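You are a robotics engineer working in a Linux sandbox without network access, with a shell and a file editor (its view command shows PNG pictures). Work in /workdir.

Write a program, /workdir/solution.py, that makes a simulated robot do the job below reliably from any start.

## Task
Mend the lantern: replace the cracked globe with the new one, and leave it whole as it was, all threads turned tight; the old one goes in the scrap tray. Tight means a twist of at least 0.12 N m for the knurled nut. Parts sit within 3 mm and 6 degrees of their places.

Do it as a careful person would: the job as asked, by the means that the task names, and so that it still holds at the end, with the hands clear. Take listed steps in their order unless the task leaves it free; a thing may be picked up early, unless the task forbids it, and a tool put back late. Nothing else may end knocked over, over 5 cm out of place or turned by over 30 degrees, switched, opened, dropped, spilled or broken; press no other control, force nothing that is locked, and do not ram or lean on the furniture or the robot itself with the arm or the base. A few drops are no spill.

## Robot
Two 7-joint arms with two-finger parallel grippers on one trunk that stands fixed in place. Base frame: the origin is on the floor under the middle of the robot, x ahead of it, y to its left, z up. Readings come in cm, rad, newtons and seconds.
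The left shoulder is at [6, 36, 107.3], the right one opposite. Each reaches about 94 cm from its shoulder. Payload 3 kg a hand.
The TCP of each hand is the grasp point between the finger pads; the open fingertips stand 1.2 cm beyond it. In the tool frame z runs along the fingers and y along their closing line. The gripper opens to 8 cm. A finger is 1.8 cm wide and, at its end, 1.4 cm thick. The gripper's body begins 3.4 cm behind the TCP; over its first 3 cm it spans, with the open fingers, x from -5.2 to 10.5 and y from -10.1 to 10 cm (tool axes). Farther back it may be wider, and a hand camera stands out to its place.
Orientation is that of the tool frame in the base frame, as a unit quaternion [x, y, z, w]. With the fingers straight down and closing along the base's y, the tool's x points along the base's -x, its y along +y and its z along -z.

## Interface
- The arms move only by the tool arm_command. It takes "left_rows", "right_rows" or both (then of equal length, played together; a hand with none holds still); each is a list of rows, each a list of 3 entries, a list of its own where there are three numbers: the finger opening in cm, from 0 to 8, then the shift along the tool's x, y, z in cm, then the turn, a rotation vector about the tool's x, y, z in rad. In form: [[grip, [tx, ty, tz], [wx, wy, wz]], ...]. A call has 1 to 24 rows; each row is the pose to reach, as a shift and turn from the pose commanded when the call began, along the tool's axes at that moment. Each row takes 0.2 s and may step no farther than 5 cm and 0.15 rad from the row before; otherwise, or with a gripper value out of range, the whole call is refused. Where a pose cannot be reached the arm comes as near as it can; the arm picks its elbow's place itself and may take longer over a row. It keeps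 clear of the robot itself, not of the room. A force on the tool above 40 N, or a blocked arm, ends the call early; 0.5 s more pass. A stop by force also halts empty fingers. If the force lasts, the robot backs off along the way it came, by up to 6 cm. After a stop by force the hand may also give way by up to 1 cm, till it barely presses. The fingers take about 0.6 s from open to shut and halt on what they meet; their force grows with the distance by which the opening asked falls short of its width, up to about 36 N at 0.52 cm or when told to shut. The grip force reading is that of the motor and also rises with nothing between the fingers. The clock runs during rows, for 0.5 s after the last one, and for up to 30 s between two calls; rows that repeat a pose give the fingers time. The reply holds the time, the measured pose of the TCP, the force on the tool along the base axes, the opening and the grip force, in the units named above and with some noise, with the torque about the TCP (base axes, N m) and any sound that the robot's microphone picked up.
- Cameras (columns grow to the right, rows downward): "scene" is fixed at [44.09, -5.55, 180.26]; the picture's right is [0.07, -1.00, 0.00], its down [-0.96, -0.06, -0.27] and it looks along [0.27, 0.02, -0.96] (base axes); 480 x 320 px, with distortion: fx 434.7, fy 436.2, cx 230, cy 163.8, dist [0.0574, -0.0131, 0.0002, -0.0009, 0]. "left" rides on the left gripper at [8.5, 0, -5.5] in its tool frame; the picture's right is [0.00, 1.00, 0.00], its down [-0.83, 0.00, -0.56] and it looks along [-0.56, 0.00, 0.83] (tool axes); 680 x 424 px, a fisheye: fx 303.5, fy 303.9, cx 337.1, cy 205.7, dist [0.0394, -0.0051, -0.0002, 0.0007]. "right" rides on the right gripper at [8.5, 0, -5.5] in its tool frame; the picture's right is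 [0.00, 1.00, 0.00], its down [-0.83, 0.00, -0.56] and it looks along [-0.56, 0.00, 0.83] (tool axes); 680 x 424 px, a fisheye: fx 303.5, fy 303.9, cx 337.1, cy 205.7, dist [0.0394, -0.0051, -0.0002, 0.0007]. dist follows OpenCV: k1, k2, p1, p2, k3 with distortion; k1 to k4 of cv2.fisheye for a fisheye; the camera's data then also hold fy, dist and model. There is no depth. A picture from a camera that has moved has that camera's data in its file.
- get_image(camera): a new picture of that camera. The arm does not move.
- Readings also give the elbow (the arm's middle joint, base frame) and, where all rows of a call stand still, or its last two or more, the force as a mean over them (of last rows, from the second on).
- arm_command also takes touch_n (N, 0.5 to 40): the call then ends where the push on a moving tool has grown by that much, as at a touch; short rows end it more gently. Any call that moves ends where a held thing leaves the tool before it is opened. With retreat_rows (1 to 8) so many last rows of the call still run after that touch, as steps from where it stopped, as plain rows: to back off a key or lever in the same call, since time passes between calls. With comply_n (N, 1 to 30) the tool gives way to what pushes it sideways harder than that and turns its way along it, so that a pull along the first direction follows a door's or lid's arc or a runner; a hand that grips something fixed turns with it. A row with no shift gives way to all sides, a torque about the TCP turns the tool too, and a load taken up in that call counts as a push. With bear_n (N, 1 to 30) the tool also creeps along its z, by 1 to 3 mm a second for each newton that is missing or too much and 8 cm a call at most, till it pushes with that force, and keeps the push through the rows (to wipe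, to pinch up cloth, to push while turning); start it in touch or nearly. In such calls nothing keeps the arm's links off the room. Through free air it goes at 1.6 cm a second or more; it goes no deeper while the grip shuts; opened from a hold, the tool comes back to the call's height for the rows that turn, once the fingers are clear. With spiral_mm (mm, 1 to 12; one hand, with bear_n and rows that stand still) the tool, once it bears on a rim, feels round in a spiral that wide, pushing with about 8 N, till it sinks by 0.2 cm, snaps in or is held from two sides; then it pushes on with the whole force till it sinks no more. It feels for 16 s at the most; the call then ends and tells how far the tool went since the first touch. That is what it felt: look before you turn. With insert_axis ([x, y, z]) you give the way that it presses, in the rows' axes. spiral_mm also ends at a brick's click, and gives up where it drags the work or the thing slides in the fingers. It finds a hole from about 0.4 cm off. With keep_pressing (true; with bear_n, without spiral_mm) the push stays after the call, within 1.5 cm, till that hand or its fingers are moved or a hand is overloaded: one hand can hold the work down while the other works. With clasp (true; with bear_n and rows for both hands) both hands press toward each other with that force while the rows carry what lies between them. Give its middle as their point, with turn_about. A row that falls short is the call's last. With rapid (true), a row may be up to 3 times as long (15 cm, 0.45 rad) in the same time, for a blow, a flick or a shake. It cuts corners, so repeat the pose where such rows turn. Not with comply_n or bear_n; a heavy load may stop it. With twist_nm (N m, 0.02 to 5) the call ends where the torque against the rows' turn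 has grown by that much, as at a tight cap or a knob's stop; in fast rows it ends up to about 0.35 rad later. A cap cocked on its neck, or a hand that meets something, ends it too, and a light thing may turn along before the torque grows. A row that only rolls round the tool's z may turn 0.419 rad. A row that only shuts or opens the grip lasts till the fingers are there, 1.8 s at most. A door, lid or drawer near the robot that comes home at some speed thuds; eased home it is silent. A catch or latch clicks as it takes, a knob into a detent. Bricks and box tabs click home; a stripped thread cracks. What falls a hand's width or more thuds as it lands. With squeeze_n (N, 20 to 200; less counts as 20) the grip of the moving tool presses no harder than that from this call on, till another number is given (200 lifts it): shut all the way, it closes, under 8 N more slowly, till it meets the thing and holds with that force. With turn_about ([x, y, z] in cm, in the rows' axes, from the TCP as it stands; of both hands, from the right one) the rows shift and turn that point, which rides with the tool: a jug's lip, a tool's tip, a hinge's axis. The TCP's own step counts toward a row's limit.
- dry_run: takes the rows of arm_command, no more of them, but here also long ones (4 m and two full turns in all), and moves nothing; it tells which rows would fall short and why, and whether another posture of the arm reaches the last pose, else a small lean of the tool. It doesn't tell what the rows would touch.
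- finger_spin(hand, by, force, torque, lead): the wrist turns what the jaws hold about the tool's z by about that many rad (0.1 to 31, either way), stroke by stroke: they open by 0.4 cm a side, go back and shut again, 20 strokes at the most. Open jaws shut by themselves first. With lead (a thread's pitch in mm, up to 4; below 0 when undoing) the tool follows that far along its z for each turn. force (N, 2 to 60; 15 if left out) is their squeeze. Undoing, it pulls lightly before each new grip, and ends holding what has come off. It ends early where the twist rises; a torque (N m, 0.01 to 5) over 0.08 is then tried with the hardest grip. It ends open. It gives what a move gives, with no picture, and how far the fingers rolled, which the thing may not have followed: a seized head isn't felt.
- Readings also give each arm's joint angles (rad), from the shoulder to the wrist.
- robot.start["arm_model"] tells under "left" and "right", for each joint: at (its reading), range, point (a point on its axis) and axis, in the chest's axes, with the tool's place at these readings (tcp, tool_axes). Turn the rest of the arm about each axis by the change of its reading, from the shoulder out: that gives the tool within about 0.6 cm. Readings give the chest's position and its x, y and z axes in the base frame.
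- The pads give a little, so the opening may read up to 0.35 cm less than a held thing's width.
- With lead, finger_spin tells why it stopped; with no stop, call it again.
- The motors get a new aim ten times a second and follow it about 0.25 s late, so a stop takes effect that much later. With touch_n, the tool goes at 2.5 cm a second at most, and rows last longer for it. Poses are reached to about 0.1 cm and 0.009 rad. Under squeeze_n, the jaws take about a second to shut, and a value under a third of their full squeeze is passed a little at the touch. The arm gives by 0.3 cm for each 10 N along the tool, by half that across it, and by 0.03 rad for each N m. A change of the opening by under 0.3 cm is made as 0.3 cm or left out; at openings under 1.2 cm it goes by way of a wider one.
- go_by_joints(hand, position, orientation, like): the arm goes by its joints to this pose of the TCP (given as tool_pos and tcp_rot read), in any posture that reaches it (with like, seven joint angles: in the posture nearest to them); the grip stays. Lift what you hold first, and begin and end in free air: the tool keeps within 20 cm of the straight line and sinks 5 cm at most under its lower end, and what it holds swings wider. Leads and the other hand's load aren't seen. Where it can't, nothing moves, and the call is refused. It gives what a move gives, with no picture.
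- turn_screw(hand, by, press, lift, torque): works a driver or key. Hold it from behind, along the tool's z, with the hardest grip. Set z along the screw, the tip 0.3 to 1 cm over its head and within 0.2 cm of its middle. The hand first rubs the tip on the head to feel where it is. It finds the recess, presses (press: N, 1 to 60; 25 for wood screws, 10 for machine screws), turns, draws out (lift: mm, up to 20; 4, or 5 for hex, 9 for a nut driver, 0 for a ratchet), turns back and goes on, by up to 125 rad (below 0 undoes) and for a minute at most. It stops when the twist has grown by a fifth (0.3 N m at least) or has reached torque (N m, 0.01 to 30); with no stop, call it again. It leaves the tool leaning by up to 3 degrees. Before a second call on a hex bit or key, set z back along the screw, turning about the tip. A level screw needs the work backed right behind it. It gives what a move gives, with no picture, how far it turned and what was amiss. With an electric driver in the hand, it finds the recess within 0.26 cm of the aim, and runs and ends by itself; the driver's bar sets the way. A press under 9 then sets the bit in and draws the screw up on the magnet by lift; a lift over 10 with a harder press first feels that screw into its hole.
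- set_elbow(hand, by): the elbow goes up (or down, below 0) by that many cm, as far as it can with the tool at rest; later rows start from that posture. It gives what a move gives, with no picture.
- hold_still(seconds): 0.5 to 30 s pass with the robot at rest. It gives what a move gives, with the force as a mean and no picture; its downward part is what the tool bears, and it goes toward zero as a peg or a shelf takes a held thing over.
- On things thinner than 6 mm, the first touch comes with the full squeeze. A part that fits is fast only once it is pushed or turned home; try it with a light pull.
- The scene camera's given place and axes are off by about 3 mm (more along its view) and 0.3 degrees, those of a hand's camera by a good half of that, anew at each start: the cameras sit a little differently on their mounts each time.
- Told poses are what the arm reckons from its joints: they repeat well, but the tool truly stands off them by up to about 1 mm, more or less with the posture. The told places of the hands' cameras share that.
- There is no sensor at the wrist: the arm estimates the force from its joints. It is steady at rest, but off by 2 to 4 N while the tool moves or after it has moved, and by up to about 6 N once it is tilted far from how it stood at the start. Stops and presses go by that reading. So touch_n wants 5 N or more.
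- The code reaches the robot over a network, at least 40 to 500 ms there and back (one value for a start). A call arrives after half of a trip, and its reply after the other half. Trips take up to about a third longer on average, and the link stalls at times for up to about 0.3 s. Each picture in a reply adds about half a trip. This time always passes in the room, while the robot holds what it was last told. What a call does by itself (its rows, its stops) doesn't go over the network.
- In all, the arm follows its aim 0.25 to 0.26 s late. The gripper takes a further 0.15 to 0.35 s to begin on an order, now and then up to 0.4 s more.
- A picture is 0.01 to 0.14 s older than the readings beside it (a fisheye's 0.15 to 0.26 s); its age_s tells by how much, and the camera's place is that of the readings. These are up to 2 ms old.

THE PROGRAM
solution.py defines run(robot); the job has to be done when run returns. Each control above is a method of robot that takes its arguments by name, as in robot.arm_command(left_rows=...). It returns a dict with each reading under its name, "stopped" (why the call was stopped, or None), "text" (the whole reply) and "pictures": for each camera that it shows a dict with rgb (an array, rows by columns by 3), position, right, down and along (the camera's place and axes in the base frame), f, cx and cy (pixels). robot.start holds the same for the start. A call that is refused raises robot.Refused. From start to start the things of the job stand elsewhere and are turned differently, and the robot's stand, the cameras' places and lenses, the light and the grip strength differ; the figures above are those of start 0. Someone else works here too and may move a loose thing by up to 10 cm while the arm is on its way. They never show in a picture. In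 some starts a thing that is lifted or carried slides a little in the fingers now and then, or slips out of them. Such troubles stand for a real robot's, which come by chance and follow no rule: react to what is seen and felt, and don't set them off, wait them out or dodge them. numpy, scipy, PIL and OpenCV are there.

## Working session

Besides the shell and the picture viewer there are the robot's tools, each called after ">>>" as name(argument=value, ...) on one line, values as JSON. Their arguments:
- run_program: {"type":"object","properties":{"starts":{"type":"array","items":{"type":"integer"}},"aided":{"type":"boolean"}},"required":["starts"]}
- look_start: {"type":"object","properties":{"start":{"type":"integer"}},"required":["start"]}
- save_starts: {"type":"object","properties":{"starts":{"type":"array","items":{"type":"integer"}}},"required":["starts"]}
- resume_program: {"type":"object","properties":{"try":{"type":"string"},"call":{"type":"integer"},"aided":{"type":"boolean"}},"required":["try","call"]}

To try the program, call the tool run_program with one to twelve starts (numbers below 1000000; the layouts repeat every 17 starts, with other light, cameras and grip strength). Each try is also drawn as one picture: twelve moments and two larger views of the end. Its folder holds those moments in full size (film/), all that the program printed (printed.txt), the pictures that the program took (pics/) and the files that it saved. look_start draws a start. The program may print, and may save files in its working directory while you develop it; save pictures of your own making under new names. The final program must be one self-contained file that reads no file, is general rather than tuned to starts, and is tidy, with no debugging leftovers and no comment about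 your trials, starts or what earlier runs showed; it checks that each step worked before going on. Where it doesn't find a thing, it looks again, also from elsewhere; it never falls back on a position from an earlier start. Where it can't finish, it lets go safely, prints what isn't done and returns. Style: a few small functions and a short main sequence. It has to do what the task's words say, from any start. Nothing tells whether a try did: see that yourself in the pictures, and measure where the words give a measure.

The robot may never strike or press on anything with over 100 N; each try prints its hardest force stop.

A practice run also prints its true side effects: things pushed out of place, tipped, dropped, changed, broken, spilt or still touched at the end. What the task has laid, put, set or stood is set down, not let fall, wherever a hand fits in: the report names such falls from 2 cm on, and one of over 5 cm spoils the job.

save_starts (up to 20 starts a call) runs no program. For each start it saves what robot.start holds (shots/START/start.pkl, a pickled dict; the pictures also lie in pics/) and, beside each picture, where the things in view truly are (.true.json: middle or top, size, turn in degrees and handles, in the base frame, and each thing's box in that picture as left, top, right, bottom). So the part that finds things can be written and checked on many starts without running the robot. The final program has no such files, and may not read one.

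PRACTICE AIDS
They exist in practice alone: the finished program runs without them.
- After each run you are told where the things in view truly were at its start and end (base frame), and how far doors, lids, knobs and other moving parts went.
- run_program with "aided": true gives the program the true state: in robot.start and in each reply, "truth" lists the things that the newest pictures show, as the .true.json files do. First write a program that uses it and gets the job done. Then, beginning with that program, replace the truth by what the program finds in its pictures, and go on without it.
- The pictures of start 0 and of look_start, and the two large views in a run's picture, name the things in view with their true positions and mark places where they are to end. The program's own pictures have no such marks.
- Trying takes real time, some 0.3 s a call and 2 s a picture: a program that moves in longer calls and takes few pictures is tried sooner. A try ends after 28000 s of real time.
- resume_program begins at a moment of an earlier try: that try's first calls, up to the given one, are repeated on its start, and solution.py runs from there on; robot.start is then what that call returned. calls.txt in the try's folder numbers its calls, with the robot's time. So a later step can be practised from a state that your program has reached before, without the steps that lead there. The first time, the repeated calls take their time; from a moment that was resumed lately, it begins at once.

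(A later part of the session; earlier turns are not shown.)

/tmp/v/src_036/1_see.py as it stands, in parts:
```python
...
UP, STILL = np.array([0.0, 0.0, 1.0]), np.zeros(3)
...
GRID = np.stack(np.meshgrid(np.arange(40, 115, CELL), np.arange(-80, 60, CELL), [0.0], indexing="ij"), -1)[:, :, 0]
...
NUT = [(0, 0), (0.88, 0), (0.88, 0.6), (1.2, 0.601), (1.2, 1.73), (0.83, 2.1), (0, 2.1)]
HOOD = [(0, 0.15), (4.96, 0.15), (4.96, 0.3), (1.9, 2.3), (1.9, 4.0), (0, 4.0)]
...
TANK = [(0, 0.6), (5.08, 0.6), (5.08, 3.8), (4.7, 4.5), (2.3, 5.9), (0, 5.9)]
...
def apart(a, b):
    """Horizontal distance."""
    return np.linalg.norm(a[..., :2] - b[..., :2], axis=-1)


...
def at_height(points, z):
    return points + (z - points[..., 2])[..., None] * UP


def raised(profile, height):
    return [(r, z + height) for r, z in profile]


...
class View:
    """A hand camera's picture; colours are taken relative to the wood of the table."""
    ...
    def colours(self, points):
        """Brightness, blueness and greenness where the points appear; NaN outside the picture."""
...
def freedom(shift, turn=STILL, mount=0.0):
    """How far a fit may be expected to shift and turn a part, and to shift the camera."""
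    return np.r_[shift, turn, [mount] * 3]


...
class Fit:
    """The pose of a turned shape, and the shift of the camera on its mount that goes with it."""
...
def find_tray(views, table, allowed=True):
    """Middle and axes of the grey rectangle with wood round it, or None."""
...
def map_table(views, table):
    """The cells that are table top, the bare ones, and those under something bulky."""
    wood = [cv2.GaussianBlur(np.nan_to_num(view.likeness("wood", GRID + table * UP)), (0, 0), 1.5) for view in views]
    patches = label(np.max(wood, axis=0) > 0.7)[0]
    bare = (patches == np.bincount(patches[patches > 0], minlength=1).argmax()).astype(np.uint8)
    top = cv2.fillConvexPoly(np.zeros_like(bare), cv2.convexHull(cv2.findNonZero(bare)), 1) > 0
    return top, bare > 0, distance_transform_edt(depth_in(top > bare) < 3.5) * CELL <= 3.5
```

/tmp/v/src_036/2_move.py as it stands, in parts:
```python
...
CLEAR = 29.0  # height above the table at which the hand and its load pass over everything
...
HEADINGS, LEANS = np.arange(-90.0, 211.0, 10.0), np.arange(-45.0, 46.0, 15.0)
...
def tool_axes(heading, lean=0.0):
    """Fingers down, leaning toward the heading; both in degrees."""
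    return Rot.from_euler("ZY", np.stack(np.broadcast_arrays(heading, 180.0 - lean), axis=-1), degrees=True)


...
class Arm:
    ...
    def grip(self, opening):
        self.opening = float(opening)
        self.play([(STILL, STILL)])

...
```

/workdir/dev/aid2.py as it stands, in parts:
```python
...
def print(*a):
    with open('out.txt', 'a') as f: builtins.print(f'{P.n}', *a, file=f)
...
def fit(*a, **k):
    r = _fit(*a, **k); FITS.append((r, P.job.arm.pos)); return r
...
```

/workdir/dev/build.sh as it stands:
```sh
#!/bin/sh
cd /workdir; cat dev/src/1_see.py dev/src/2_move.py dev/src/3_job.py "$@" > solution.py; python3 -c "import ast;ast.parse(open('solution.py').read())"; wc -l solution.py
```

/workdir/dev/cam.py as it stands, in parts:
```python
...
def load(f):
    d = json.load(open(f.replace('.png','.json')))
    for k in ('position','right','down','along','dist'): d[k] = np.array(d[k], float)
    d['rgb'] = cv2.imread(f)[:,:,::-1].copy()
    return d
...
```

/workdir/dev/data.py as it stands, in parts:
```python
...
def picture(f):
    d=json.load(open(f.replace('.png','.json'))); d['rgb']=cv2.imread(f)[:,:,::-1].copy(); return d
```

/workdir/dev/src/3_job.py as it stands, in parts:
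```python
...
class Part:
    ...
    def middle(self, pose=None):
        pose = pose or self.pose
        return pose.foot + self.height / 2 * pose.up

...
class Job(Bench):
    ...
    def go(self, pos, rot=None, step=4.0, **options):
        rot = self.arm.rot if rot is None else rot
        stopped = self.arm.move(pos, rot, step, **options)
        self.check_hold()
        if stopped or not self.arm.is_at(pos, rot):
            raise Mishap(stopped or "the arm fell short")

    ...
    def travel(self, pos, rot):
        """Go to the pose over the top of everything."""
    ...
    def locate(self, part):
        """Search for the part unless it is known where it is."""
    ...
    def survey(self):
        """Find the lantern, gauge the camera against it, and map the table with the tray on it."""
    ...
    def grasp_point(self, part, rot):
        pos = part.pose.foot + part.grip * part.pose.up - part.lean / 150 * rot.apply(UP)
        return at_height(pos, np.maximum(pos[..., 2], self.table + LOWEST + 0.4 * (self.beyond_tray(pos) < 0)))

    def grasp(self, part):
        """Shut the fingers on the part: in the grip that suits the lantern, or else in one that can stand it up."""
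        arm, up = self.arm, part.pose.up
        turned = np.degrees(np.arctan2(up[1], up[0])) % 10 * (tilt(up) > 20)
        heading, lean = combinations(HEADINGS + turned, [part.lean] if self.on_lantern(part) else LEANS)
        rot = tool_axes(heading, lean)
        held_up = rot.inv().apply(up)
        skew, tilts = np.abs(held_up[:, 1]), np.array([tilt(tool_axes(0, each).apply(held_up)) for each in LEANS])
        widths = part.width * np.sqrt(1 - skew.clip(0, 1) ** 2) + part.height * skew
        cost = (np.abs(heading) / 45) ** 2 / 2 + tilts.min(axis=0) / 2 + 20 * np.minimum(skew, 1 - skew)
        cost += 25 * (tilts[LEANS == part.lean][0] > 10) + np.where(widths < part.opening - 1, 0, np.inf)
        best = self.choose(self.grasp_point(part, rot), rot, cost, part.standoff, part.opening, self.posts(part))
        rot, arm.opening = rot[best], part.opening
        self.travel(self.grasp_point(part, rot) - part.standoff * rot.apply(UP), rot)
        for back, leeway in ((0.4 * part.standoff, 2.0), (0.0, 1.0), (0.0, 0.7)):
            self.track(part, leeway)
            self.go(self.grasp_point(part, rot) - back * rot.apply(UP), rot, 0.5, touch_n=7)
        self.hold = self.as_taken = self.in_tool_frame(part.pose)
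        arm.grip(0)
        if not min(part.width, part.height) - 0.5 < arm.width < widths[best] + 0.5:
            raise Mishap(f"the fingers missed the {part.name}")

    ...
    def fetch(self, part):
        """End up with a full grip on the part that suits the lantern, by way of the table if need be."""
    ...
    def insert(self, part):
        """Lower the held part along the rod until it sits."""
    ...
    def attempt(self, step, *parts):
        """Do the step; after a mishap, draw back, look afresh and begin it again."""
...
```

>>> run_program(starts=[5010,5011,5012,5013,5014,5015,5016,5017,5018,5019,5020,5021])

```text
start 5010: the program ran to its end; ended at 890 s after 380 calls; force stops 0; side effects: none; picture: runs/038_start5010/film.png
truly, at the start (base frame, cm): new globe middle [88.7, -13.3, 77.7], turned -105.0 degrees; lantern hood middle [78.0, -24.0, 91.6], turned -90.0 degrees; knurled nut middle [78.0, -24.0, 94.7], turned -90.0 degrees; cracked globe middle [78.0, -24.0, 86.6], turned -90.0 degrees; scrap tray top [78.0, 12.0, 74.4], turned -90.0 degrees; gas lantern valve knob middle [73.4, -24.0, 81.2], turned to 0.0 degrees (shut 0.0, open 180.0); scrap tray middle [78.0, 12.0, 75.7], turned -90.0 degrees
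truly, at the end (base frame, cm): new globe middle [78.2, -24.1, 86.6], turned -93.0 degrees; lantern hood middle [78.2, -24.0, 91.6], turned -110.0 degrees; knurled nut middle [78.2, -24.0, 94.7], turned 124.0 degrees; cracked globe middle [78.2, 12.0, 78.1], turned -47.0 degrees; scrap tray top [78.0, 12.0, 74.4], turned -90.0 degrees
truly, parts that move: gas lantern valve knob turns from 0 (shut) to 180 (open) degrees: 0 at the start, 0 to 0 on the way, 0 at the end
park: the nut slipped out of the fingers
install: the hood slipped out of the fingers
install: the hood slipped out of the fingers
The lantern is mended.

start 5011: the program ran to its end; ended at 751 s after 315 calls; force stops 0; side effects: none; picture: runs/038_start5011/film.png
truly, at the start (base frame, cm): new globe middle [75.7, -15.0, 77.7], turned -120.0 degrees; lantern hood middle [73.0, -29.0, 91.6], turned -90.0 degrees; knurled nut middle [73.0, -29.0, 94.7], turned -90.0 degrees; cracked globe middle [73.0, -29.0, 86.6], turned -90.0 degrees; scrap tray top [73.0, 7.0, 74.4], turned -90.0 degrees; gas lantern valve knob middle [68.4, -29.0, 81.2], turned to 0.0 degrees (shut 0.0, open 180.0)
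truly, at the end (base frame, cm): new globe middle [73.0, -29.0, 86.6], turned -117.0 degrees; lantern hood middle [73.1, -28.9, 91.6], turned -98.0 degrees; knurled nut middle [73.0, -28.9, 94.7], turned -118.0 degrees; cracked globe middle [73.1, 7.0, 78.1], turned -60.0 degrees; scrap tray top [73.0, 7.0, 74.4], turned -90.0 degrees; gas lantern valve knob middle [68.5, -28.8, 81.2], turned to 0.0 degrees (shut 0.0, open 180.0)
truly, parts that move: gas lantern valve knob turns from 0 (shut) to 180 (open) degrees: 0 at the start, 0 to 0 on the way, 0 at the end
park: the hood slipped out of the fingers
The lantern is mended.

start 5012: the program ran to its end; ended at 676 s after 294 calls; force stops 0; side effects: none; picture: runs/038_start5012/film.png
truly, at the start (base frame, cm): new globe middle [74.0, -6.8, 77.7], turned -44.0 degrees; lantern hood middle [73.0, -19.0, 91.6], turned -90.0 degrees; knurled nut middle [73.0, -19.0, 94.7], turned -90.0 degrees; cracked globe middle [73.0, -19.0, 86.6], turned -90.0 degrees; scrap tray top [73.0, 17.0, 74.4], turned -90.0 degrees
truly, at the end (base frame, cm): new globe middle [72.9, -18.9, 86.6], turned -22.0 degrees; lantern hood middle [73.0, -18.9, 91.6], turned -80.0 degrees; knurled nut middle [73.0, -18.9, 94.7], turned -91.0 degrees; cracked globe middle [73.2, 17.1, 78.1], turned -48.0 degrees; scrap tray top [73.0, 17.0, 74.4], turned -90.0 degrees
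truly, parts that move: gas lantern valve knob turns from 0 (shut) to 180 (open) degrees: 0 at the start, 0 to 0 on the way, 0 at the end
The lantern is mended.

start 5013: the program ran to its end; ended at 701 s after 317 calls; force stops 0; side effects: none; picture: runs/038_start5013/film.png
truly, at the start (base frame, cm): new globe middle [77.2, 1.0, 77.7], turned 114.0 degrees; lantern hood middle [73.0, -19.0, 91.6], turned -90.0 degrees; knurled nut middle [73.0, -19.0, 94.7], turned -90.0 degrees; cracked globe middle [73.0, -19.0, 86.6], turned -90.0 degrees; scrap tray top [73.0, 17.0, 74.4], turned -90.0 degrees; gas lantern valve knob middle [68.4, -19.0, 81.2], turned to 0.0 degrees (shut 0.0, open 180.0); gas lantern middle [73.0, -19.0, 84.2], turned -90.0 degrees
truly, at the end (base frame, cm): new globe middle [73.2, -19.3, 86.6], turned 94.0 degrees; lantern hood middle [73.2, -19.2, 91.6], turned -131.0 degrees; knurled nut middle [73.2, -19.2, 94.7], turned -101.0 degrees; cracked globe middle [73.2, 17.1, 78.1], turned -48.0 degrees; scrap tray top [73.0, 17.0, 74.4], turned -90.0 degrees
truly, parts that move: gas lantern valve knob turns from 0 (shut) to 180 (open) degrees: 0 at the start, 0 to 0 on the way, 0 at the end
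install: the hood is not where it was
The lantern is mended.

start 5014: the program ran to its end; ended at 692 s after 291 calls; force stops 0; side effects: none; picture: runs/038_start5014/film.png
truly, at the start (base frame, cm): new globe middle [78.9, -4.8, 77.7], turned 86.0 degrees; lantern hood middle [78.0, -19.0, 91.6], turned -90.0 degrees; knurled nut middle [78.0, -19.0, 94.7], turned -90.0 degrees; cracked globe middle [78.0, -19.0, 86.6], turned -90.0 degrees; scrap tray top [78.0, 17.0, 74.4], turned -90.0 degrees; gas lantern valve knob middle [73.4, -19.0, 81.2], turned to 0.0 degrees (shut 0.0, open 180.0)
truly, at the end (base frame, cm): new globe middle [78.4, -19.1, 86.6], turned 86.0 degrees; lantern hood middle [78.4, -19.1, 91.6], turned 105.0 degrees; knurled nut middle [78.4, -19.1, 94.7], turned -95.0 degrees; cracked globe middle [78.2, 17.0, 78.1], turned -58.0 degrees; scrap tray top [78.0, 17.0, 74.4], turned -90.0 degrees
truly, parts that move: gas lantern valve knob turns from 0 (shut) to 180 (open) degrees: 0 at the start, 0 to 0 on the way, 0 at the end
The lantern is mended.

start 5015: the program ran to its end; ended at 765 s after 319 calls; force stops 0; side effects: none; picture: runs/038_start5015/film.png
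truly, at the start (base frame, cm): new globe middle [68.1, -4.5, 77.7], turned -153.0 degrees; lantern hood middle [73.0, -19.0, 91.6], turned -90.0 degrees; knurled nut middle [73.0, -19.0, 94.7], turned -90.0 degrees; cracked globe middle [73.0, -19.0, 86.6], turned -90.0 degrees; scrap tray top [73.0, 17.0, 74.4], turned -90.0 degrees; gas lantern valve knob middle [68.4, -19.0, 81.2], turned to 0.0 degrees (shut 0.0, open 180.0); gas lantern middle [73.0, -19.0, 84.2], turned -90.0 degrees; scrap tray middle [73.0, 17.0, 75.7], turned -90.0 degrees
truly, at the end (base frame, cm): new globe middle [73.2, -19.2, 86.6], turned -163.0 degrees; lantern hood middle [73.2, -19.1, 91.6], turned -86.0 degrees; knurled nut middle [73.2, -19.1, 94.7], turned -107.0 degrees; cracked globe middle [72.8, 17.0, 78.1], turned -49.0 degrees; scrap tray top [73.0, 17.0, 74.4], turned -90.0 degrees
truly, parts that move: gas lantern valve knob turns from 0 (shut) to 180 (open) degrees: 0 at the start, 0 to 0 on the way, 0 at the end
install: the new globe is not where it was
The lantern is mended.

start 5016: the program ran to its end; ended at 769 s after 292 calls; force stops 0; side effects: none; picture: runs/038_start5016/film.png
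truly, at the start (base frame, cm): new globe middle [74.3, 1.4, 77.7], turned -31.0 degrees; lantern hood middle [73.0, -14.0, 91.6], turned -90.0 degrees; knurled nut middle [73.0, -14.0, 94.7], turned -90.0 degrees; cracked globe middle [73.0, -14.0, 86.6], turned -90.0 degrees; scrap tray top [73.0, 22.0, 74.4], turned -90.0 degrees; gas lantern valve knob middle [68.4, -14.0, 81.2], turned to 0.0 degrees (shut 0.0, open 180.0); gas lantern middle [73.0, -14.0, 84.2], turned -90.0 degrees
truly, at the end (base frame, cm): new globe middle [73.1, -14.1, 86.6], turned -30.0 degrees; lantern hood middle [73.1, -14.0, 91.6], turned -101.0 degrees; knurled nut middle [73.1, -14.0, 94.7], turned -132.0 degrees; cracked globe middle [73.3, 22.0, 78.1], turned -61.0 degrees; scrap tray top [73.0, 22.0, 74.4], turned -90.0 degrees
truly, parts that move: gas lantern valve knob turns from 0 (shut) to 180 (open) degrees: 0 at the start, 0 to 0 on the way, 0 at the end
The lantern is mended.

start 5017: the program ran to its end; ended at 878 s after 349 calls; force stops 0; side effects: none; picture: runs/038_start5017/film.png
truly, at the start (base frame, cm): new globe middle [72.2, 2.1, 77.7], turned 175.0 degrees; lantern hood middle [73.0, -14.0, 91.6], turned -90.0 degrees; knurled nut middle [73.0, -14.0, 94.7], turned -90.0 degrees; cracked globe middle [73.0, -14.0, 86.6], turned -90.0 degrees; scrap tray top [73.0, 22.0, 74.4], turned -90.0 degrees; gas lantern valve knob middle [68.4, -14.0, 81.2], turned to 0.0 degrees (shut 0.0, open 180.0); gas lantern middle [73.0, -14.0, 84.2], turned -90.0 degrees; scrap tray middle [73.0, 22.0, 75.7], turned -90.0 degrees
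truly, at the end (base frame, cm): new globe middle [73.4, -14.0, 86.6], turned 171.0 degrees; lantern hood middle [73.4, -14.0, 91.6], turned 132.0 degrees; knurled nut middle [73.3, -14.0, 94.7], turned -132.0 degrees; cracked globe middle [73.3, 22.0, 78.1], turned -66.0 degrees; scrap tray top [73.0, 22.0, 74.4], turned -90.0 degrees
truly, parts that move: gas lantern valve knob turns from 0 (shut) to 180 (open) degrees: 0 at the start, 0 to 0 on the way, 0 at the end
install: the nut is not where it was
install: the nut slipped out of the fingers
The lantern is mended.

start 5018: the program ran to its end; ended at 491 s after 243 calls; force stops 0; side effects: none; picture: runs/038_start5018/film.png
truly, at the start (base frame, cm): new globe middle [72.0, -7.7, 77.7], turned -69.0 degrees; lantern hood middle [73.0, -19.0, 91.6], turned -90.0 degrees; knurled nut middle [73.0, -19.0, 94.7], turned -90.0 degrees; cracked globe middle [73.0, -19.0, 86.6], turned -90.0 degrees; scrap tray top [73.0, 17.0, 74.4], turned -90.0 degrees
truly, at the end (base frame, cm): new globe middle [67.1, -10.9, 76.9], turned -54.0 degrees; lantern hood middle [72.1, -56.0, 76.0], turned 131.0 degrees; knurled nut middle [72.1, -40.1, 75.0], turned 10.0 degrees; cracked globe middle [73.3, 17.0, 78.1], turned -48.0 degrees; scrap tray top [73.0, 17.0, 74.4], turned -90.0 degrees
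truly, parts that move: gas lantern valve knob turns from 0 (shut) to 180 (open) degrees: 0 at the start, 0 to 0 on the way, 0 at the end
park: the nut slipped out of the fingers
install: the new globe slipped out of the fingers
install: there is no free way for the right hand
install: there is no free way for the left hand
install: there is no free way for the right hand
install: there is no free way for the left hand
install: there is no free way for the right hand
install: there is no free way for the left hand
install: there is no free way for the right hand
Not done: put the new globe in; put the hood back; screw the nut on; tighten the nut

start 5019: the program ran to its end; ended at 876 s after 356 calls; force stops 0; side effects: none; picture: runs/038_start5019/film.png
truly, at the start (base frame, cm): new globe middle [67.1, 1.0, 77.7], turned 166.0 degrees; lantern hood middle [73.0, -19.0, 91.6], turned -90.0 degrees; knurled nut middle [73.0, -19.0, 94.7], turned -90.0 degrees; cracked globe middle [73.0, -19.0, 86.6], turned -90.0 degrees; scrap tray top [73.0, 17.0, 74.4], turned -90.0 degrees; gas lantern valve knob middle [68.4, -19.0, 81.2], turned to 0.0 degrees (shut 0.0, open 180.0); scrap tray middle [73.0, 17.0, 75.7], turned -90.0 degrees
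truly, at the end (base frame, cm): new globe middle [73.1, -19.1, 86.6], turned 164.0 degrees; lantern hood middle [73.1, -19.0, 91.6], turned -71.0 degrees; knurled nut middle [73.1, -19.0, 94.7], turned -94.0 degrees; cracked globe middle [73.2, 17.0, 78.1], turned -50.0 degrees; scrap tray top [73.0, 17.0, 74.4], turned -90.0 degrees
truly, parts that move: gas lantern valve knob turns from 0 (shut) to 180 (open) degrees: 0 at the start, 0 to 0 on the way, 0 at the end
install: the new globe slipped out of the fingers
install: the hood slipped out of the fingers
The lantern is mended.

start 5020: the program ran to its end; ended at 706 s after 292 calls; force stops 0; side effects: none; picture: runs/038_start5020/film.png
truly, at the start (base frame, cm): new globe middle [62.0, -2.6, 77.7], turned -100.0 degrees; lantern hood middle [73.0, -19.0, 91.6], turned -90.0 degrees; knurled nut middle [73.0, -19.0, 94.7], turned -90.0 degrees; cracked globe middle [73.0, -19.0, 86.6], turned -90.0 degrees; scrap tray top [73.0, 17.0, 74.4], turned -90.0 degrees; gas lantern valve knob middle [68.4, -19.0, 81.2], turned to 0.0 degrees (shut 0.0, open 180.0); scrap tray middle [73.0, 17.0, 75.7], turned -90.0 degrees
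truly, at the end (base frame, cm): new globe middle [73.2, -19.2, 86.6], turned -110.0 degrees; lantern hood middle [73.3, -19.1, 91.6], turned -87.0 degrees; knurled nut middle [73.2, -19.1, 94.7], turned -107.0 degrees; cracked globe middle [73.2, 17.0, 78.1], turned -49.0 degrees; scrap tray top [73.0, 17.0, 74.4], turned -90.0 degrees
truly, parts that move: gas lantern valve knob turns from 0 (shut) to 180 (open) degrees: 0 at the start, 0 to 0 on the way, 0 at the end
The lantern is mended.

start 5021: the program ran to its end; ended at 766 s after 317 calls; force stops 0; side effects: none; picture: runs/038_start5021/film.png
truly, at the start (base frame, cm): new globe middle [69.5, 2.5, 77.7], turned 23.0 degrees; lantern hood middle [78.0, -14.0, 91.6], turned -90.0 degrees; knurled nut middle [78.0, -14.0, 94.7], turned -90.0 degrees; cracked globe middle [78.0, -14.0, 86.6], turned -90.0 degrees; scrap tray top [78.0, 22.0, 74.4], turned -90.0 degrees; gas lantern valve knob middle [73.4, -14.0, 81.2], turned to 0.0 degrees (shut 0.0, open 180.0)
truly, at the end (base frame, cm): new globe middle [78.1, -13.9, 86.6], turned 13.0 degrees; lantern hood middle [78.1, -13.9, 91.6], turned 145.0 degrees; knurled nut middle [78.2, -13.9, 94.7], turned -81.0 degrees; cracked globe middle [76.2, 19.2, 78.1], turned -59.0 degrees; scrap tray top [78.0, 22.0, 74.4], turned -90.0 degrees
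truly, parts that move: gas lantern valve knob turns from 0 (shut) to 180 (open) degrees: 0 at the start, 0 to 0 on the way, 0 at the end
install: the hood is not where it was
The lantern is mended.
```

```bash
cd /workdir/runs; python3 - <<'EOF'
import glob,os,cv2,numpy as np
def pics(r): return sorted(glob.glob(f'{r}/pics/*right.png'),key=lambda p:int(os.path.basename(p).split('_')[0]))
a=pics('038_start5018'); b=pics('038_start5010')
print([os.path.basename(x) for x in a[-8:]])
ims=[cv2.imread(x) for x in (a[-3],a[-2],a[-1],b[-5])]
cv2.imwrite('/tmp/g.png',np.vstack([np.hstack(ims[:2]),np.hstack(ims[2:])]))
EOF
tail -45 038_start5018/calls.txt | awk '{printf "%s:%s ", $1, $4}'
```

```text
['245_right.png', '248_right.png', '250_right.png', '260_right.png', '262_right.png', '265_right.png', '270_right.png', '275_right.png']
199:get_image 200:arm_command 201:arm_command 202:arm_command 203:arm_command 204:get_image 205:arm_command 206:arm_command 207:arm_command 208:get_image 209:arm_command 210:get_image 211:arm_command 212:get_image 213:arm_command 214:arm_command 215:arm_command 216:arm_command 217:arm_command 218:arm_command 219:arm_command 220:arm_command 221:get_image 222:arm_command 223:get_image 224:arm_command 225:arm_command 226:get_image 227:arm_command 228:arm_command 229:arm_command 230:get_image 231:arm_command 232:arm_command 233:arm_command 234:arm_command 235:get_image 236:arm_command 237:arm_command 238:arm_command 239:arm_command 240:arm_command 241:arm_command 242:arm_command 243:arm_command 
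```

View /tmp/g.png

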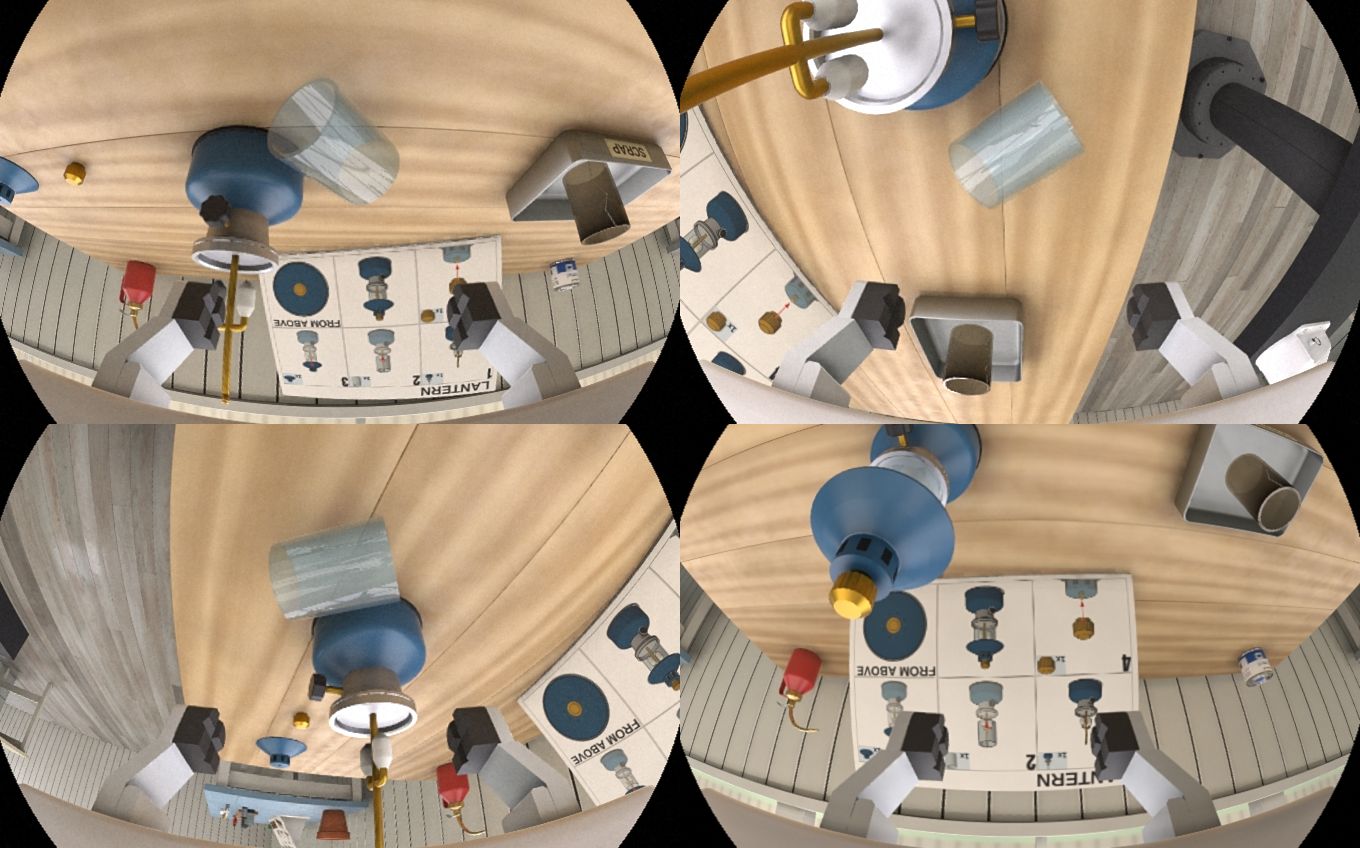

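```bash
cd /workdir/dev; cp -r src /tmp/v/src_038; python3 - <<'EOF'
p='src/3_job.py'; s=open(p).read()
def rep(a,b):
    global s
    assert s.count(a)==1,(s.count(a),a)
    s=s.replace(a,b)
rep('''        pos = part.pose.foot + part.grip * part.pose.up - part.lean / 150 * rot.apply(UP)
''','''        """Near the part's top, or on its nearest wall if the fingers close on its ends."""
        by_ends = np.abs(rot.apply([0, 1, 0]) @ part.pose.up)[..., None] > 0.9
        pos = np.where(by_ends, part.middle() - (part.radius - 0.7) * rot.apply(UP),
                       part.pose.foot + part.grip * part.pose.up - part.lean / 150 * rot.apply(UP))
''')
rep('''        cost += 25 * (tilts[LEANS == part.lean][0] > 10) + np.where(widths < part.opening - 1, 0, np.inf)
''','''        cost += 25 * (tilts[LEANS == part.lean][0] > 10) + 50 * (widths > part.opening - 1)
        cost[widths > part.opening - 0.3] = np.inf
''')
open(p,'w').write(s)
EOF
cat > /tmp/mk.py <<'EOF'
import sys; sys.path.insert(0,'/workdir/dev')
from h import *
import glob,os,pickle
r='/workdir/runs/038_start5018'
pics=sorted((p for p in glob.glob(r+'/pics/*right.png') if not os.path.basename(p).startswith('000')),key=lambda p:int(os.path.basename(p).split('_')[0]))
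p=picture(r+'/pics/000_right.png'); wood=np.nanmedian(View(p).colours(at_height(GRID[40:90,70:200],74.3)),axis=(0,1))
whole = [("blue", raised(HOOD, 15.6)), ("brass", raised(NUT, 19.6)), ("blue", TANK)]
V=[View(picture(f),wood) for f in pics[:5]]
pose=fit(V,whole,np.array([73,-19,74.07]),UP,freedom([1,1,0],mount=0.2)); print(pose)
more=[View(picture(f),wood,pose.mount) for f in pics[5:7]]
tray=find_tray(more,74.07); top,bare,bulky=map_table(V+more,74.07); bulky&=apart(GRID,pose.foot)>8
pickle.dump(dict(lantern=pose.foot,table=74.07,tray=tray,top=top,bare=bare,bulky=bulky,mount=pose.mount),open('/workdir/dev/s5018.pkl','wb')); print(tray[0])
EOF
python3 /tmp/mk.py
cat > x13.py <<'EOF'


def _run(robot):
    import pickle
    first = pickle.load(open('/workdir/shots/5018/start.pkl', 'rb'))
    robot.start = {**first, **{k: v for k, v in robot.start.items() if k != 'pictures'}}
    job = Job(robot)
    s = pickle.load(open('/workdir/dev/s5018.pkl', 'rb')); job.right.mount = s.pop('mount'); job.__dict__.update(s)
    job.nut.pose = Fit(np.array([72.1, -40.1, 74.07]), UP); job.hood.pose = Fit(np.array([72.1, -56, 74.07]), UP); job.old.pose = Fit(np.array([73.3, 17, 74.4]), UP)
    print('RESULT', job.attempt(job.install, job.new)); job.attempt(job.withdraw)
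EOF
./build.sh dev/aid2.py dev/x13.py
```

```text
Fit(foot=array([ 72.99, -18.97,  74.07]), up=array([0., 0., 1.]), support=np.float64(0.6367631209392973), mount=array([0.04, 0.22, 0.3 ]))
[73.   17.   74.07]
1103 solution.py
```

>>> save_starts(starts=[5018])

```text
shots/5018: start.pkl, pics/000_scene.true.json, pics/000_right.true.json, pics/000_left.true.json
```

>>> resume_program(try="038_start5018", call=243, aided=true)

```text
start 5018: the program ran to its end; ended at 760 s after 111 calls; force stops 0; side effects: none; picture: runs/040_start5018/film.png
truly, at the start (base frame, cm): new globe middle [72.0, -7.7, 77.7], turned -69.0 degrees; lantern hood middle [73.0, -19.0, 91.6], turned -90.0 degrees; knurled nut middle [73.0, -19.0, 94.7], turned -90.0 degrees; cracked globe middle [73.0, -19.0, 86.6], turned -90.0 degrees; scrap tray top [73.0, 17.0, 74.4], turned -90.0 degrees
truly, at the end (base frame, cm): new globe middle [73.1, -19.0, 86.6], turned -63.0 degrees; lantern hood middle [72.1, -56.0, 76.0], turned 131.0 degrees; knurled nut middle [72.1, -40.1, 75.0], turned 10.0 degrees; cracked globe middle [73.3, 17.0, 78.1], turned -48.0 degrees; scrap tray top [73.0, 17.0, 74.4], turned -90.0 degrees
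truly, parts that move: gas lantern valve knob turns from 0 (shut) to 180 (open) degrees: 0 at the start, 0 to 0 on the way, 0 at the end
```

```bash
cd /workdir/runs; d=$(ls -d 039* | tail -1); cut -c1-170 $d/out.txt | grep -v 'choose close_views' | head -70
```

```text
ls: cannot access '039*': No such file or directory
cut: /out.txt: No such file or directory
```

```bash
cd /workdir/runs; cut -c1-150 040_start5018/out.txt | grep -v -E 'choose (close|side)_views' | head -50
```

```text
4 lantern [ 72.96 -18.98  74.07] err [-0.14  0.02]
4 guesses new globe 2 [([70.2, -8.7, 77.0], 0.47), ([70.2, -8.7, 76.9], 0.47), ([102.5, -21.6, 76.9], 0.22), ([72.1, -50.4, 76.9], 0.2)]
16 resting new globe [ 67.13 -10.9   76.95] -> [ 67.09 -10.89  77.01] tilt 90.0 sup 0.48 err [-0.01  0.01  0.11] true tilt 90 [-0.81 -0.59  0.  ]
16 choose grasp [ 66.47 -10.04  78.83] (-54, 30)
21 track new globe [ 67.11 -10.92  77.01] tilt 90.0 sup 0.63 err [ 0.01 -0.02  0.11] true tilt 90
23 track new globe [ 67.1  -10.9   77.04] tilt 90.0 sup 0.61 err [-0.   -0.    0.14] true tilt 90
25 track new globe [ 67.02 -10.8   77.05] tilt 90.0 sup 0.59 err [-0.08  0.1   0.15] true tilt 90
30 in_hand take new globe [ 67.17 -10.75 101.37] tilt 90.4 sup 0.57 err [-0.13  0.15  0.17] true tilt 90 [-0.03  3.82  2.04]
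30 choose put [64.58 -1.78 78.88] (-70, -15)
33 in_hand put new globe [64.35 -1.27 81.39] tilt 90.3 sup 0.77 err [-0.05  0.03  0.29] true tilt 90 [-0.01  3.75  2.04]
37 let_go [592] new globe
42 lantern [ 72.97 -18.98  74.07] err [-0.13  0.02]
42 guesses new globe 2 [([63.8, -2.4, 74.1], 0.33), ([102.3, -21.7, 76.9], 0.24), ([71.9, -50.2, 76.9], 0.21), ([99.6, -10.3, 76.9], 0.2)]
53 resting new globe [63.77 -2.41 77.83] -> [64.78 -2.17 76.95] tilt 90.0 sup 0.44 err [-0.12  0.03  0.05] true tilt 90 [-0.94 -0.35  0.  ]
53 choose grasp [62.35 -3.08 77.21] (20, 30)
58 track new globe [64.73 -2.21 76.96] tilt 90.0 sup 0.61 err [-0.17 -0.01  0.06] true tilt 90
60 track new globe [64.6  -2.24 76.99] tilt 90.0 sup 0.61 err [-0.3  -0.04  0.09] true tilt 90
62 track new globe [64.49 -2.26 77.01] tilt 90.0 sup 0.67 err [-0.41 -0.06  0.11] true tilt 90
67 in_hand take new globe [ 64.26  -2.44 102.83] tilt 89.3 sup 0.70 err [-0.44 -0.14  0.13] true tilt 90 [-5.29  0.03  3.31]
67 choose put [68.51 -1.31 80.86] (110, -45)
70 in_hand put new globe [68.27 -0.91 82.99] tilt 14.9 sup 0.76 err [-0.03 -0.01  0.59] true tilt 15 [-5.22  0.01  3.24]
74 let_go [695] new globe
75 track new globe [67.19  0.83 77.82] tilt 0.0 sup 0.38 err [0.09 0.03 0.12] true tilt 0
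75 choose grasp [66.99  0.9  80.49] (-20, 45)
80 track new globe [67.07  0.8  77.82] tilt 0.0 sup 0.68 err [-0.03  0.    0.12] true tilt 0
82 track new globe [67.    0.81 77.82] tilt 0.0 sup 0.70 err [-0.1   0.01  0.12] true tilt 0
84 track new globe [66.91  0.85 77.84] tilt 0.0 sup 0.71 err [-0.19  0.05  0.14] true tilt 0
89 in_hand take new globe [ 66.77   0.91 100.42] tilt 0.7 sup 0.77 err [-0.13  0.11  0.12] true tilt 0 [4.38 0.01 4.62]
93 in_hand side_views new globe [ 68.85 -27.46 100.46] tilt 1.0 sup 0.65 err [-0.25  0.04  0.06] true tilt 1 [ 4.33 -0.08  4.67]
93 lantern [ 72.94 -18.95  74.07] err [-0.16  0.05]
93 choose insert [ 72.78 -18.76  89.43] (-30, 45)
95 in_hand insert new globe [ 73.04 -18.93 100.46] tilt 0.2 sup 0.66 err [-0.26  0.17  0.16] true tilt 0 [ 4.29 -0.06  4.64]
97 in_hand insert new globe [ 72.92 -18.88  99.29] tilt 0.9 sup 0.66 err [-0.18  0.12  0.09] true tilt 0 [ 4.33 -0.07  4.63]
99 in_hand insert new globe [ 73.03 -18.96  93.29] tilt 0.1 sup 0.63 err [-0.17  0.14  0.09] true tilt 1 [4.36 0.02 4.66]
101 in_hand insert new globe [ 72.87 -18.91  88.89] tilt 0.8 sup 0.65 err [-0.23  0.19  0.09] true tilt 0 [ 4.3  -0.06  4.72]
103 inserted new globe [ 0.   -0.   -0.05]
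105 let_go [751] new globe
110 lantern [ 72.98 -18.98  74.07] err [-0.12  0.02]
110 sits new globe True [0.01 0.02 0.14] [ 72.99 -18.96  86.96] tilt 0.1 sup 0.59 err [-0.11  0.04  0.36] true tilt 0
110 RESULT True
111 END 759.6 cpu 30 {'new globe': ([73.1, -19.0, 86.6], -63.0, 0), 'lantern hood': ([72.1, -56.0, 76.0], 131.0, 0), 'knurled nut': ([72.1, -40.1, 75.
```

```bash
cd /workdir/dev; cp -r src /tmp/v/src_040; cat x6.py
```

```text
def _drops(job, part, count, rng):
    arm = job.arm
    def drop(part):
        job.fetch(part)
        spots = job.free_spots(arm)[0]; spot = spots[np.argmin(apart(spots, np.array([70, -35, 0])) + rng.uniform(0, 8, len(spots)))]
        rot = tool_axes(rng.choice([-20, 0, 20]), part.lean + rng.choice([0, -15, 15]))
        job.travel(at_height(spot, job.table + CLEAR), rot)
        job.go(at_height(spot, job.table + rng.uniform(9, 20)), rot)
        arm.grip(8); job.held = None; part.pose = None
        P.hold_still(seconds=2)
    for k in range(count):
        if not job.attempt(drop, part): return
        n = P.n
        ok = job.attempt(job.fetch, part)
        print('DROPTEST', part.name, k, ok, P.n - n, 'calls')
        if not ok: return
    job.attempt(job.park, part)

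def _run(robot):
    job = Job(robot); arm = job.arm
    rng = np.random.default_rng(int(arm.pos[0] * 100))
    job.survey(); job.locate(job.new)
    job.attempt(job.park, job.nut)
    _drops(job, job.nut, 6, rng)
    _drops(job, job.new, 3, rng)
    job.withdraw()
```

```bash
cd /workdir/dev; cat > x14.py <<'EOF'


def _run(robot):
    job = Job(robot); arm = job.arm
    rng = np.random.default_rng(int(arm.pos[0] * 100))
    job.survey(); job.locate(job.new)
    job.attempt(job.park, job.nut)
    def drop(part):
        job.fetch(part)
        a = rng.uniform(-2.0, 2.0); r = rng.uniform(2, 8)
        spot = job.lantern + r * np.array([np.cos(a), np.sin(a), 0])
        job.travel(at_height(spot, job.table + CLEAR), tool_axes(0))
        job.go(at_height(spot, job.table + 24.5))
        job.arm.grip(8); job.held = None; part.pose = None
        P.hold_still(seconds=3)
    for k in range(6):
        if not job.attempt(drop, job.nut): break
        n = P.n
        ok = job.attempt(job.fetch, job.nut); t = P.T['knurled nut']
        first = [l for l in open('out.txt') if ' resting nut' in l and int(l.split()[0]) > n]
        print('DROPTEST', k, ok, P.n - n, 'calls', first[0].split('->')[1][:100].strip() if first else '', '| L', job.lantern[:2], '' if ok else (t['centre'], t['tilt']))
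        if not ok: break
    job.attempt(job.withdraw)
EOF
./build.sh dev/aid2.py dev/x14.py
```

```text
1116 solution.py
```

>>> run_program(starts=[34,35,38,40,42,46], aided=true)

```text
start 34: the program ran to its end; ended at 337 s after 183 calls; force stops 0; side effects: none; picture: runs/041_start34/film.png
truly, at the start (base frame, cm): new globe middle [68.1, -4.5, 77.7], turned -153.0 degrees; lantern hood middle [73.0, -19.0, 91.6], turned -90.0 degrees; knurled nut middle [73.0, -19.0, 94.7], turned -90.0 degrees; cracked globe middle [73.0, -19.0, 86.6], turned -90.0 degrees; scrap tray top [73.0, 17.0, 74.4], turned -90.0 degrees; gas lantern valve knob middle [68.4, -19.0, 81.2], turned to 0.0 degrees (shut 0.0, open 180.0); scrap tray middle [73.0, 17.0, 75.7], turned -90.0 degrees
truly, at the end (base frame, cm): new globe middle [68.1, -4.5, 77.7], turned -153.0 degrees; lantern hood middle [72.9, -19.1, 91.6], turned 84.0 degrees; knurled nut middle [80.1, -21.7, 75.0], turned 152.0 degrees; cracked globe middle [73.0, -19.1, 86.6], turned -91.0 degrees; scrap tray top [73.0, 17.0, 74.4], turned -90.0 degrees
truly, parts that move: gas lantern valve knob turns from 0 (shut) to 180 (open) degrees: 0 at the start, 0 to 0 on the way, 0 at the end

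start 35: the program ran to its end; ended at 550 s after 293 calls; force stops 0; side effects: lantern nut on the floor; picture: runs/041_start35/film.png
truly, at the start (base frame, cm): new globe middle [74.3, 1.4, 77.7], turned -31.0 degrees; lantern hood middle [73.0, -14.0, 91.6], turned -90.0 degrees; knurled nut middle [73.0, -14.0, 94.7], turned -90.0 degrees; cracked globe middle [73.0, -14.0, 86.6], turned -90.0 degrees; scrap tray top [73.0, 22.0, 74.4], turned -90.0 degrees; gas lantern valve knob middle [68.4, -14.0, 81.2], turned to 0.0 degrees (shut 0.0, open 180.0)
truly, at the end (base frame, cm): new globe middle [74.3, 1.4, 77.7], turned -31.0 degrees; lantern hood middle [73.1, -14.0, 91.6], turned -156.0 degrees; knurled nut middle [57.7, -70.1, 1.3], turned 162.0 degrees; cracked globe middle [73.1, -14.0, 86.6], turned -91.0 degrees; scrap tray top [73.0, 22.0, 74.4], turned -90.0 degrees
truly, parts that move: gas lantern valve knob turns from 0 (shut) to 180 (open) degrees: 0 at the start, 0 to 0 on the way, 0 at the end

start 38: the program ran to its end; ended at 607 s after 275 calls; force stops 0; side effects: none; picture: runs/041_start38/film.png
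truly, at the start (base frame, cm): new globe middle [67.1, 1.0, 77.7], turned 166.0 degrees; lantern hood middle [73.0, -19.0, 91.6], turned -90.0 degrees; knurled nut middle [73.0, -19.0, 94.7], turned -90.0 degrees; cracked globe middle [73.0, -19.0, 86.6], turned -90.0 degrees; scrap tray top [73.0, 17.0, 74.4], turned -90.0 degrees; gas lantern valve knob middle [68.4, -19.0, 81.2], turned to 0.0 degrees (shut 0.0, open 180.0)
truly, at the end (base frame, cm): new globe middle [67.1, 1.1, 77.7], turned 166.0 degrees; lantern hood middle [73.3, -19.1, 91.6], turned -100.0 degrees; knurled nut middle [65.7, -2.8, 75.0], turned 23.0 degrees; cracked globe middle [73.2, -19.1, 86.6], turned -87.0 degrees; scrap tray top [73.0, 17.0, 74.4], turned -90.0 degrees
truly, parts that move: gas lantern valve knob turns from 0 (shut) to 180 (open) degrees: 0 at the start, 0 to 0 on the way, 0 at the end

start 40: the program ran to its end; ended at 475 s after 213 calls; force stops 0; side effects: none; picture: runs/041_start40/film.png
truly, at the start (base frame, cm): new globe middle [69.5, 2.5, 77.7], turned 23.0 degrees; lantern hood middle [78.0, -14.0, 91.6], turned -90.0 degrees; knurled nut middle [78.0, -14.0, 94.7], turned -90.0 degrees; cracked globe middle [78.0, -14.0, 86.6], turned -90.0 degrees; scrap tray top [78.0, 22.0, 74.4], turned -90.0 degrees; gas lantern valve knob middle [73.4, -14.0, 81.2], turned to 0.0 degrees (shut 0.0, open 180.0); gas lantern middle [78.0, -14.0, 84.2], turned -90.0 degrees
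truly, at the end (base frame, cm): new globe middle [69.5, 2.5, 77.7], turned 23.0 degrees; lantern hood middle [78.0, -14.0, 91.6], turned -117.0 degrees; knurled nut middle [90.4, -1.6, 75.0], turned -53.0 degrees; cracked globe middle [78.0, -14.0, 86.6], turned -90.0 degrees; scrap tray top [78.0, 22.0, 74.4], turned -90.0 degrees
truly, parts that move: gas lantern valve knob turns from 0 (shut) to 180 (open) degrees: 0 at the start, 0 to 0 on the way, 0 at the end

start 42: the program ran to its end; ended at 389 s after 195 calls; force stops 0; side effects: none; picture: runs/041_start42/film.png
truly, at the start (base frame, cm): new globe middle [84.3, -10.3, 77.7], turned 85.0 degrees; lantern hood middle [73.0, -24.0, 91.6], turned -90.0 degrees; knurled nut middle [73.0, -24.0, 94.7], turned -90.0 degrees; cracked globe middle [73.0, -24.0, 86.6], turned -90.0 degrees; scrap tray top [73.0, 12.0, 74.4], turned -90.0 degrees; gas lantern valve knob middle [68.4, -24.0, 81.2], turned to 0.0 degrees (shut 0.0, open 180.0); scrap tray middle [73.0, 12.0, 75.7], turned -90.0 degrees
truly, at the end (base frame, cm): new globe middle [84.3, -10.3, 77.7], turned 85.0 degrees; lantern hood middle [73.1, -24.0, 91.6], turned -90.0 degrees; knurled nut middle [79.7, -23.9, 75.0], turned 174.0 degrees; cracked globe middle [73.2, -24.0, 86.6], turned -90.0 degrees; scrap tray top [73.0, 12.0, 74.4], turned -90.0 degrees; gas lantern valve knob middle [68.6, -24.0, 81.2], turned to 0.0 degrees (shut 0.0, open 180.0)
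truly, parts that move: gas lantern valve knob turns from 0 (shut) to 180 (open) degrees: 0 at the start, 0 to 0 on the way, 0 at the end

start 46: the program ran to its end; ended at 514 s after 251 calls; force stops 0; side effects: none; picture: runs/041_start46/film.png
truly, at the start (base frame, cm): new globe middle [88.7, -13.3, 77.7], turned -105.0 degrees; lantern hood middle [78.0, -24.0, 91.6], turned -90.0 degrees; knurled nut middle [78.0, -24.0, 94.7], turned -90.0 degrees; cracked globe middle [78.0, -24.0, 86.6], turned -90.0 degrees; scrap tray top [78.0, 12.0, 74.4], turned -90.0 degrees; gas lantern valve knob middle [73.4, -24.0, 81.2], turned to 0.0 degrees (shut 0.0, open 180.0); gas lantern middle [78.0, -24.0, 84.2], turned -90.0 degrees
truly, at the end (base frame, cm): new globe middle [88.7, -13.3, 77.7], turned -105.0 degrees; lantern hood middle [78.3, -24.2, 91.6], turned -132.0 degrees; knurled nut middle [84.7, -27.7, 75.0], turned -178.0 degrees; cracked globe middle [78.2, -24.2, 86.6], turned -83.0 degrees; scrap tray top [78.0, 12.0, 74.4], turned -90.0 degrees
truly, parts that move: gas lantern valve knob turns from 0 (shut) to 180 (open) degrees: 0 at the start, 0 to 0 on the way, 0 at the end
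```

```bash
cd /workdir/runs; for d in 041*; do echo == $d; grep -E '^[0-9]+ (DROPTEST|[a-z_]+:|CRASH)' $d/out.txt | sed -E 's/ err \[[^]]*\]//; s/^[0-9]+ //' | cut -c1-170 | uniq -c; done
```

```text
== 041_start34
      1 fetch: there is no free way for the right hand
      1 fetch: there is no free way for the left hand
      1 fetch: there is no free way for the right hand
      1 fetch: there is no free way for the left hand
      1 fetch: there is no free way for the right hand
      1 fetch: there is no free way for the left hand
      1 fetch: there is no free way for the right hand
      1 fetch: there is no free way for the left hand
      1 DROPTEST 0 False 29 calls [ 80.21 -21.65  75.  ] tilt 0.0 sup 0.74 true tilt 0 [0. 0. 1.] | L [ 72.86 -19.11] ([80.1, -21.7, 75.0], 0)
== 041_start35
      1 drop: the nut is not where it was
      8 fetch: the nut is not to be seen
      1 DROPTEST 0 False 117 calls  | L [ 73.23 -13.97] ([57.7, -70.1, 1.3], 90)
== 041_start38
      1 fetch: the nut is not where it was
      1 DROPTEST 0 True 93 calls [ 67.34 -11.87  75.48] tilt 90.0 sup 0.51 true tilt 90 [-0.08  1.    0.  ] | L [ 73.   -19.02] 
      1 fetch: there is no free way for the right hand
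      1 fetch: there is no free way for the left hand
      1 fetch: there is no free way for the right hand
      1 fetch: there is no free way for the left hand
      1 fetch: there is no free way for the right hand
      1 fetch: there is no free way for the left hand
      1 fetch: there is no free way for the right hand
      1 fetch: there is no free way for the left hand
      1 DROPTEST 1 False 25 calls [65.66 -2.83 75.27] tilt 180.0 sup 0.66 true tilt 180 [ 0.  0. -1.] | L [ 73.1  -19.02] ([65.7, -2.8, 75.0], 180)
== 041_start40
      1 drop: the nut is not where it was
      1 fetch: there is no free way for the right hand
      1 fetch: there is no free way for the left hand
      1 fetch: there is no free way for the right hand
      1 fetch: there is no free way for the left hand
      1 fetch: there is no free way for the right hand
      1 fetch: there is no free way for the left hand
      1 fetch: there is no free way for the right hand
      1 fetch: there is no free way for the left hand
      1 DROPTEST 0 False 26 calls [90.39 -1.68 75.07] tilt 180.0 sup 0.88 true tilt 180 [ 0. -0. -1.] | L [ 78.02 -14.11] ([90.4, -1.6, 75.0], 180)
== 041_start42
      1 fetch: there is no free way for the right hand
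      1 fetch: there is no free way for the left hand
      1 fetch: there is no free way for the right hand
      1 fetch: there is no free way for the left hand
      1 fetch: there is no free way for the right hand
      1 fetch: there is no free way for the left hand
      1 fetch: there is no free way for the right hand
      1 fetch: there is no free way for the left hand
      1 DROPTEST 0 False 29 calls [ 79.76 -24.    75.06] tilt 0.0 sup 0.65 true tilt 0 [0. 0. 1.] | L [ 73.16 -24.04] ([79.7, -23.9, 75.0], 0)
== 041_start46
      1 fetch: the nut slipped out of the fingers
      1 DROPTEST 0 True 62 calls [61.51 -2.45 75.11] tilt 180.0 sup 0.65 true tilt 180 [ 0. -0. -1.] | L [ 78.15 -24.27] 
      1 fetch: there is no free way for the right hand
      1 fetch: there is no free way for the left hand
      1 fetch: there is no free way for the right hand
      1 fetch: there is no free way for the left hand
      1 fetch: there is no free way for the right hand
      1 fetch: there is no free way for the left hand
      1 fetch: there is no free way for the right hand
      1 fetch: there is no free way for the left hand
      1 DROPTEST 1 False 34 calls [ 84.87 -27.9   74.99] tilt 0.0 sup 0.62 true tilt 0 [0. 0. 1.] | L [ 78.28 -24.31] ([84.7, -27.7, 75.0], 0)
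```

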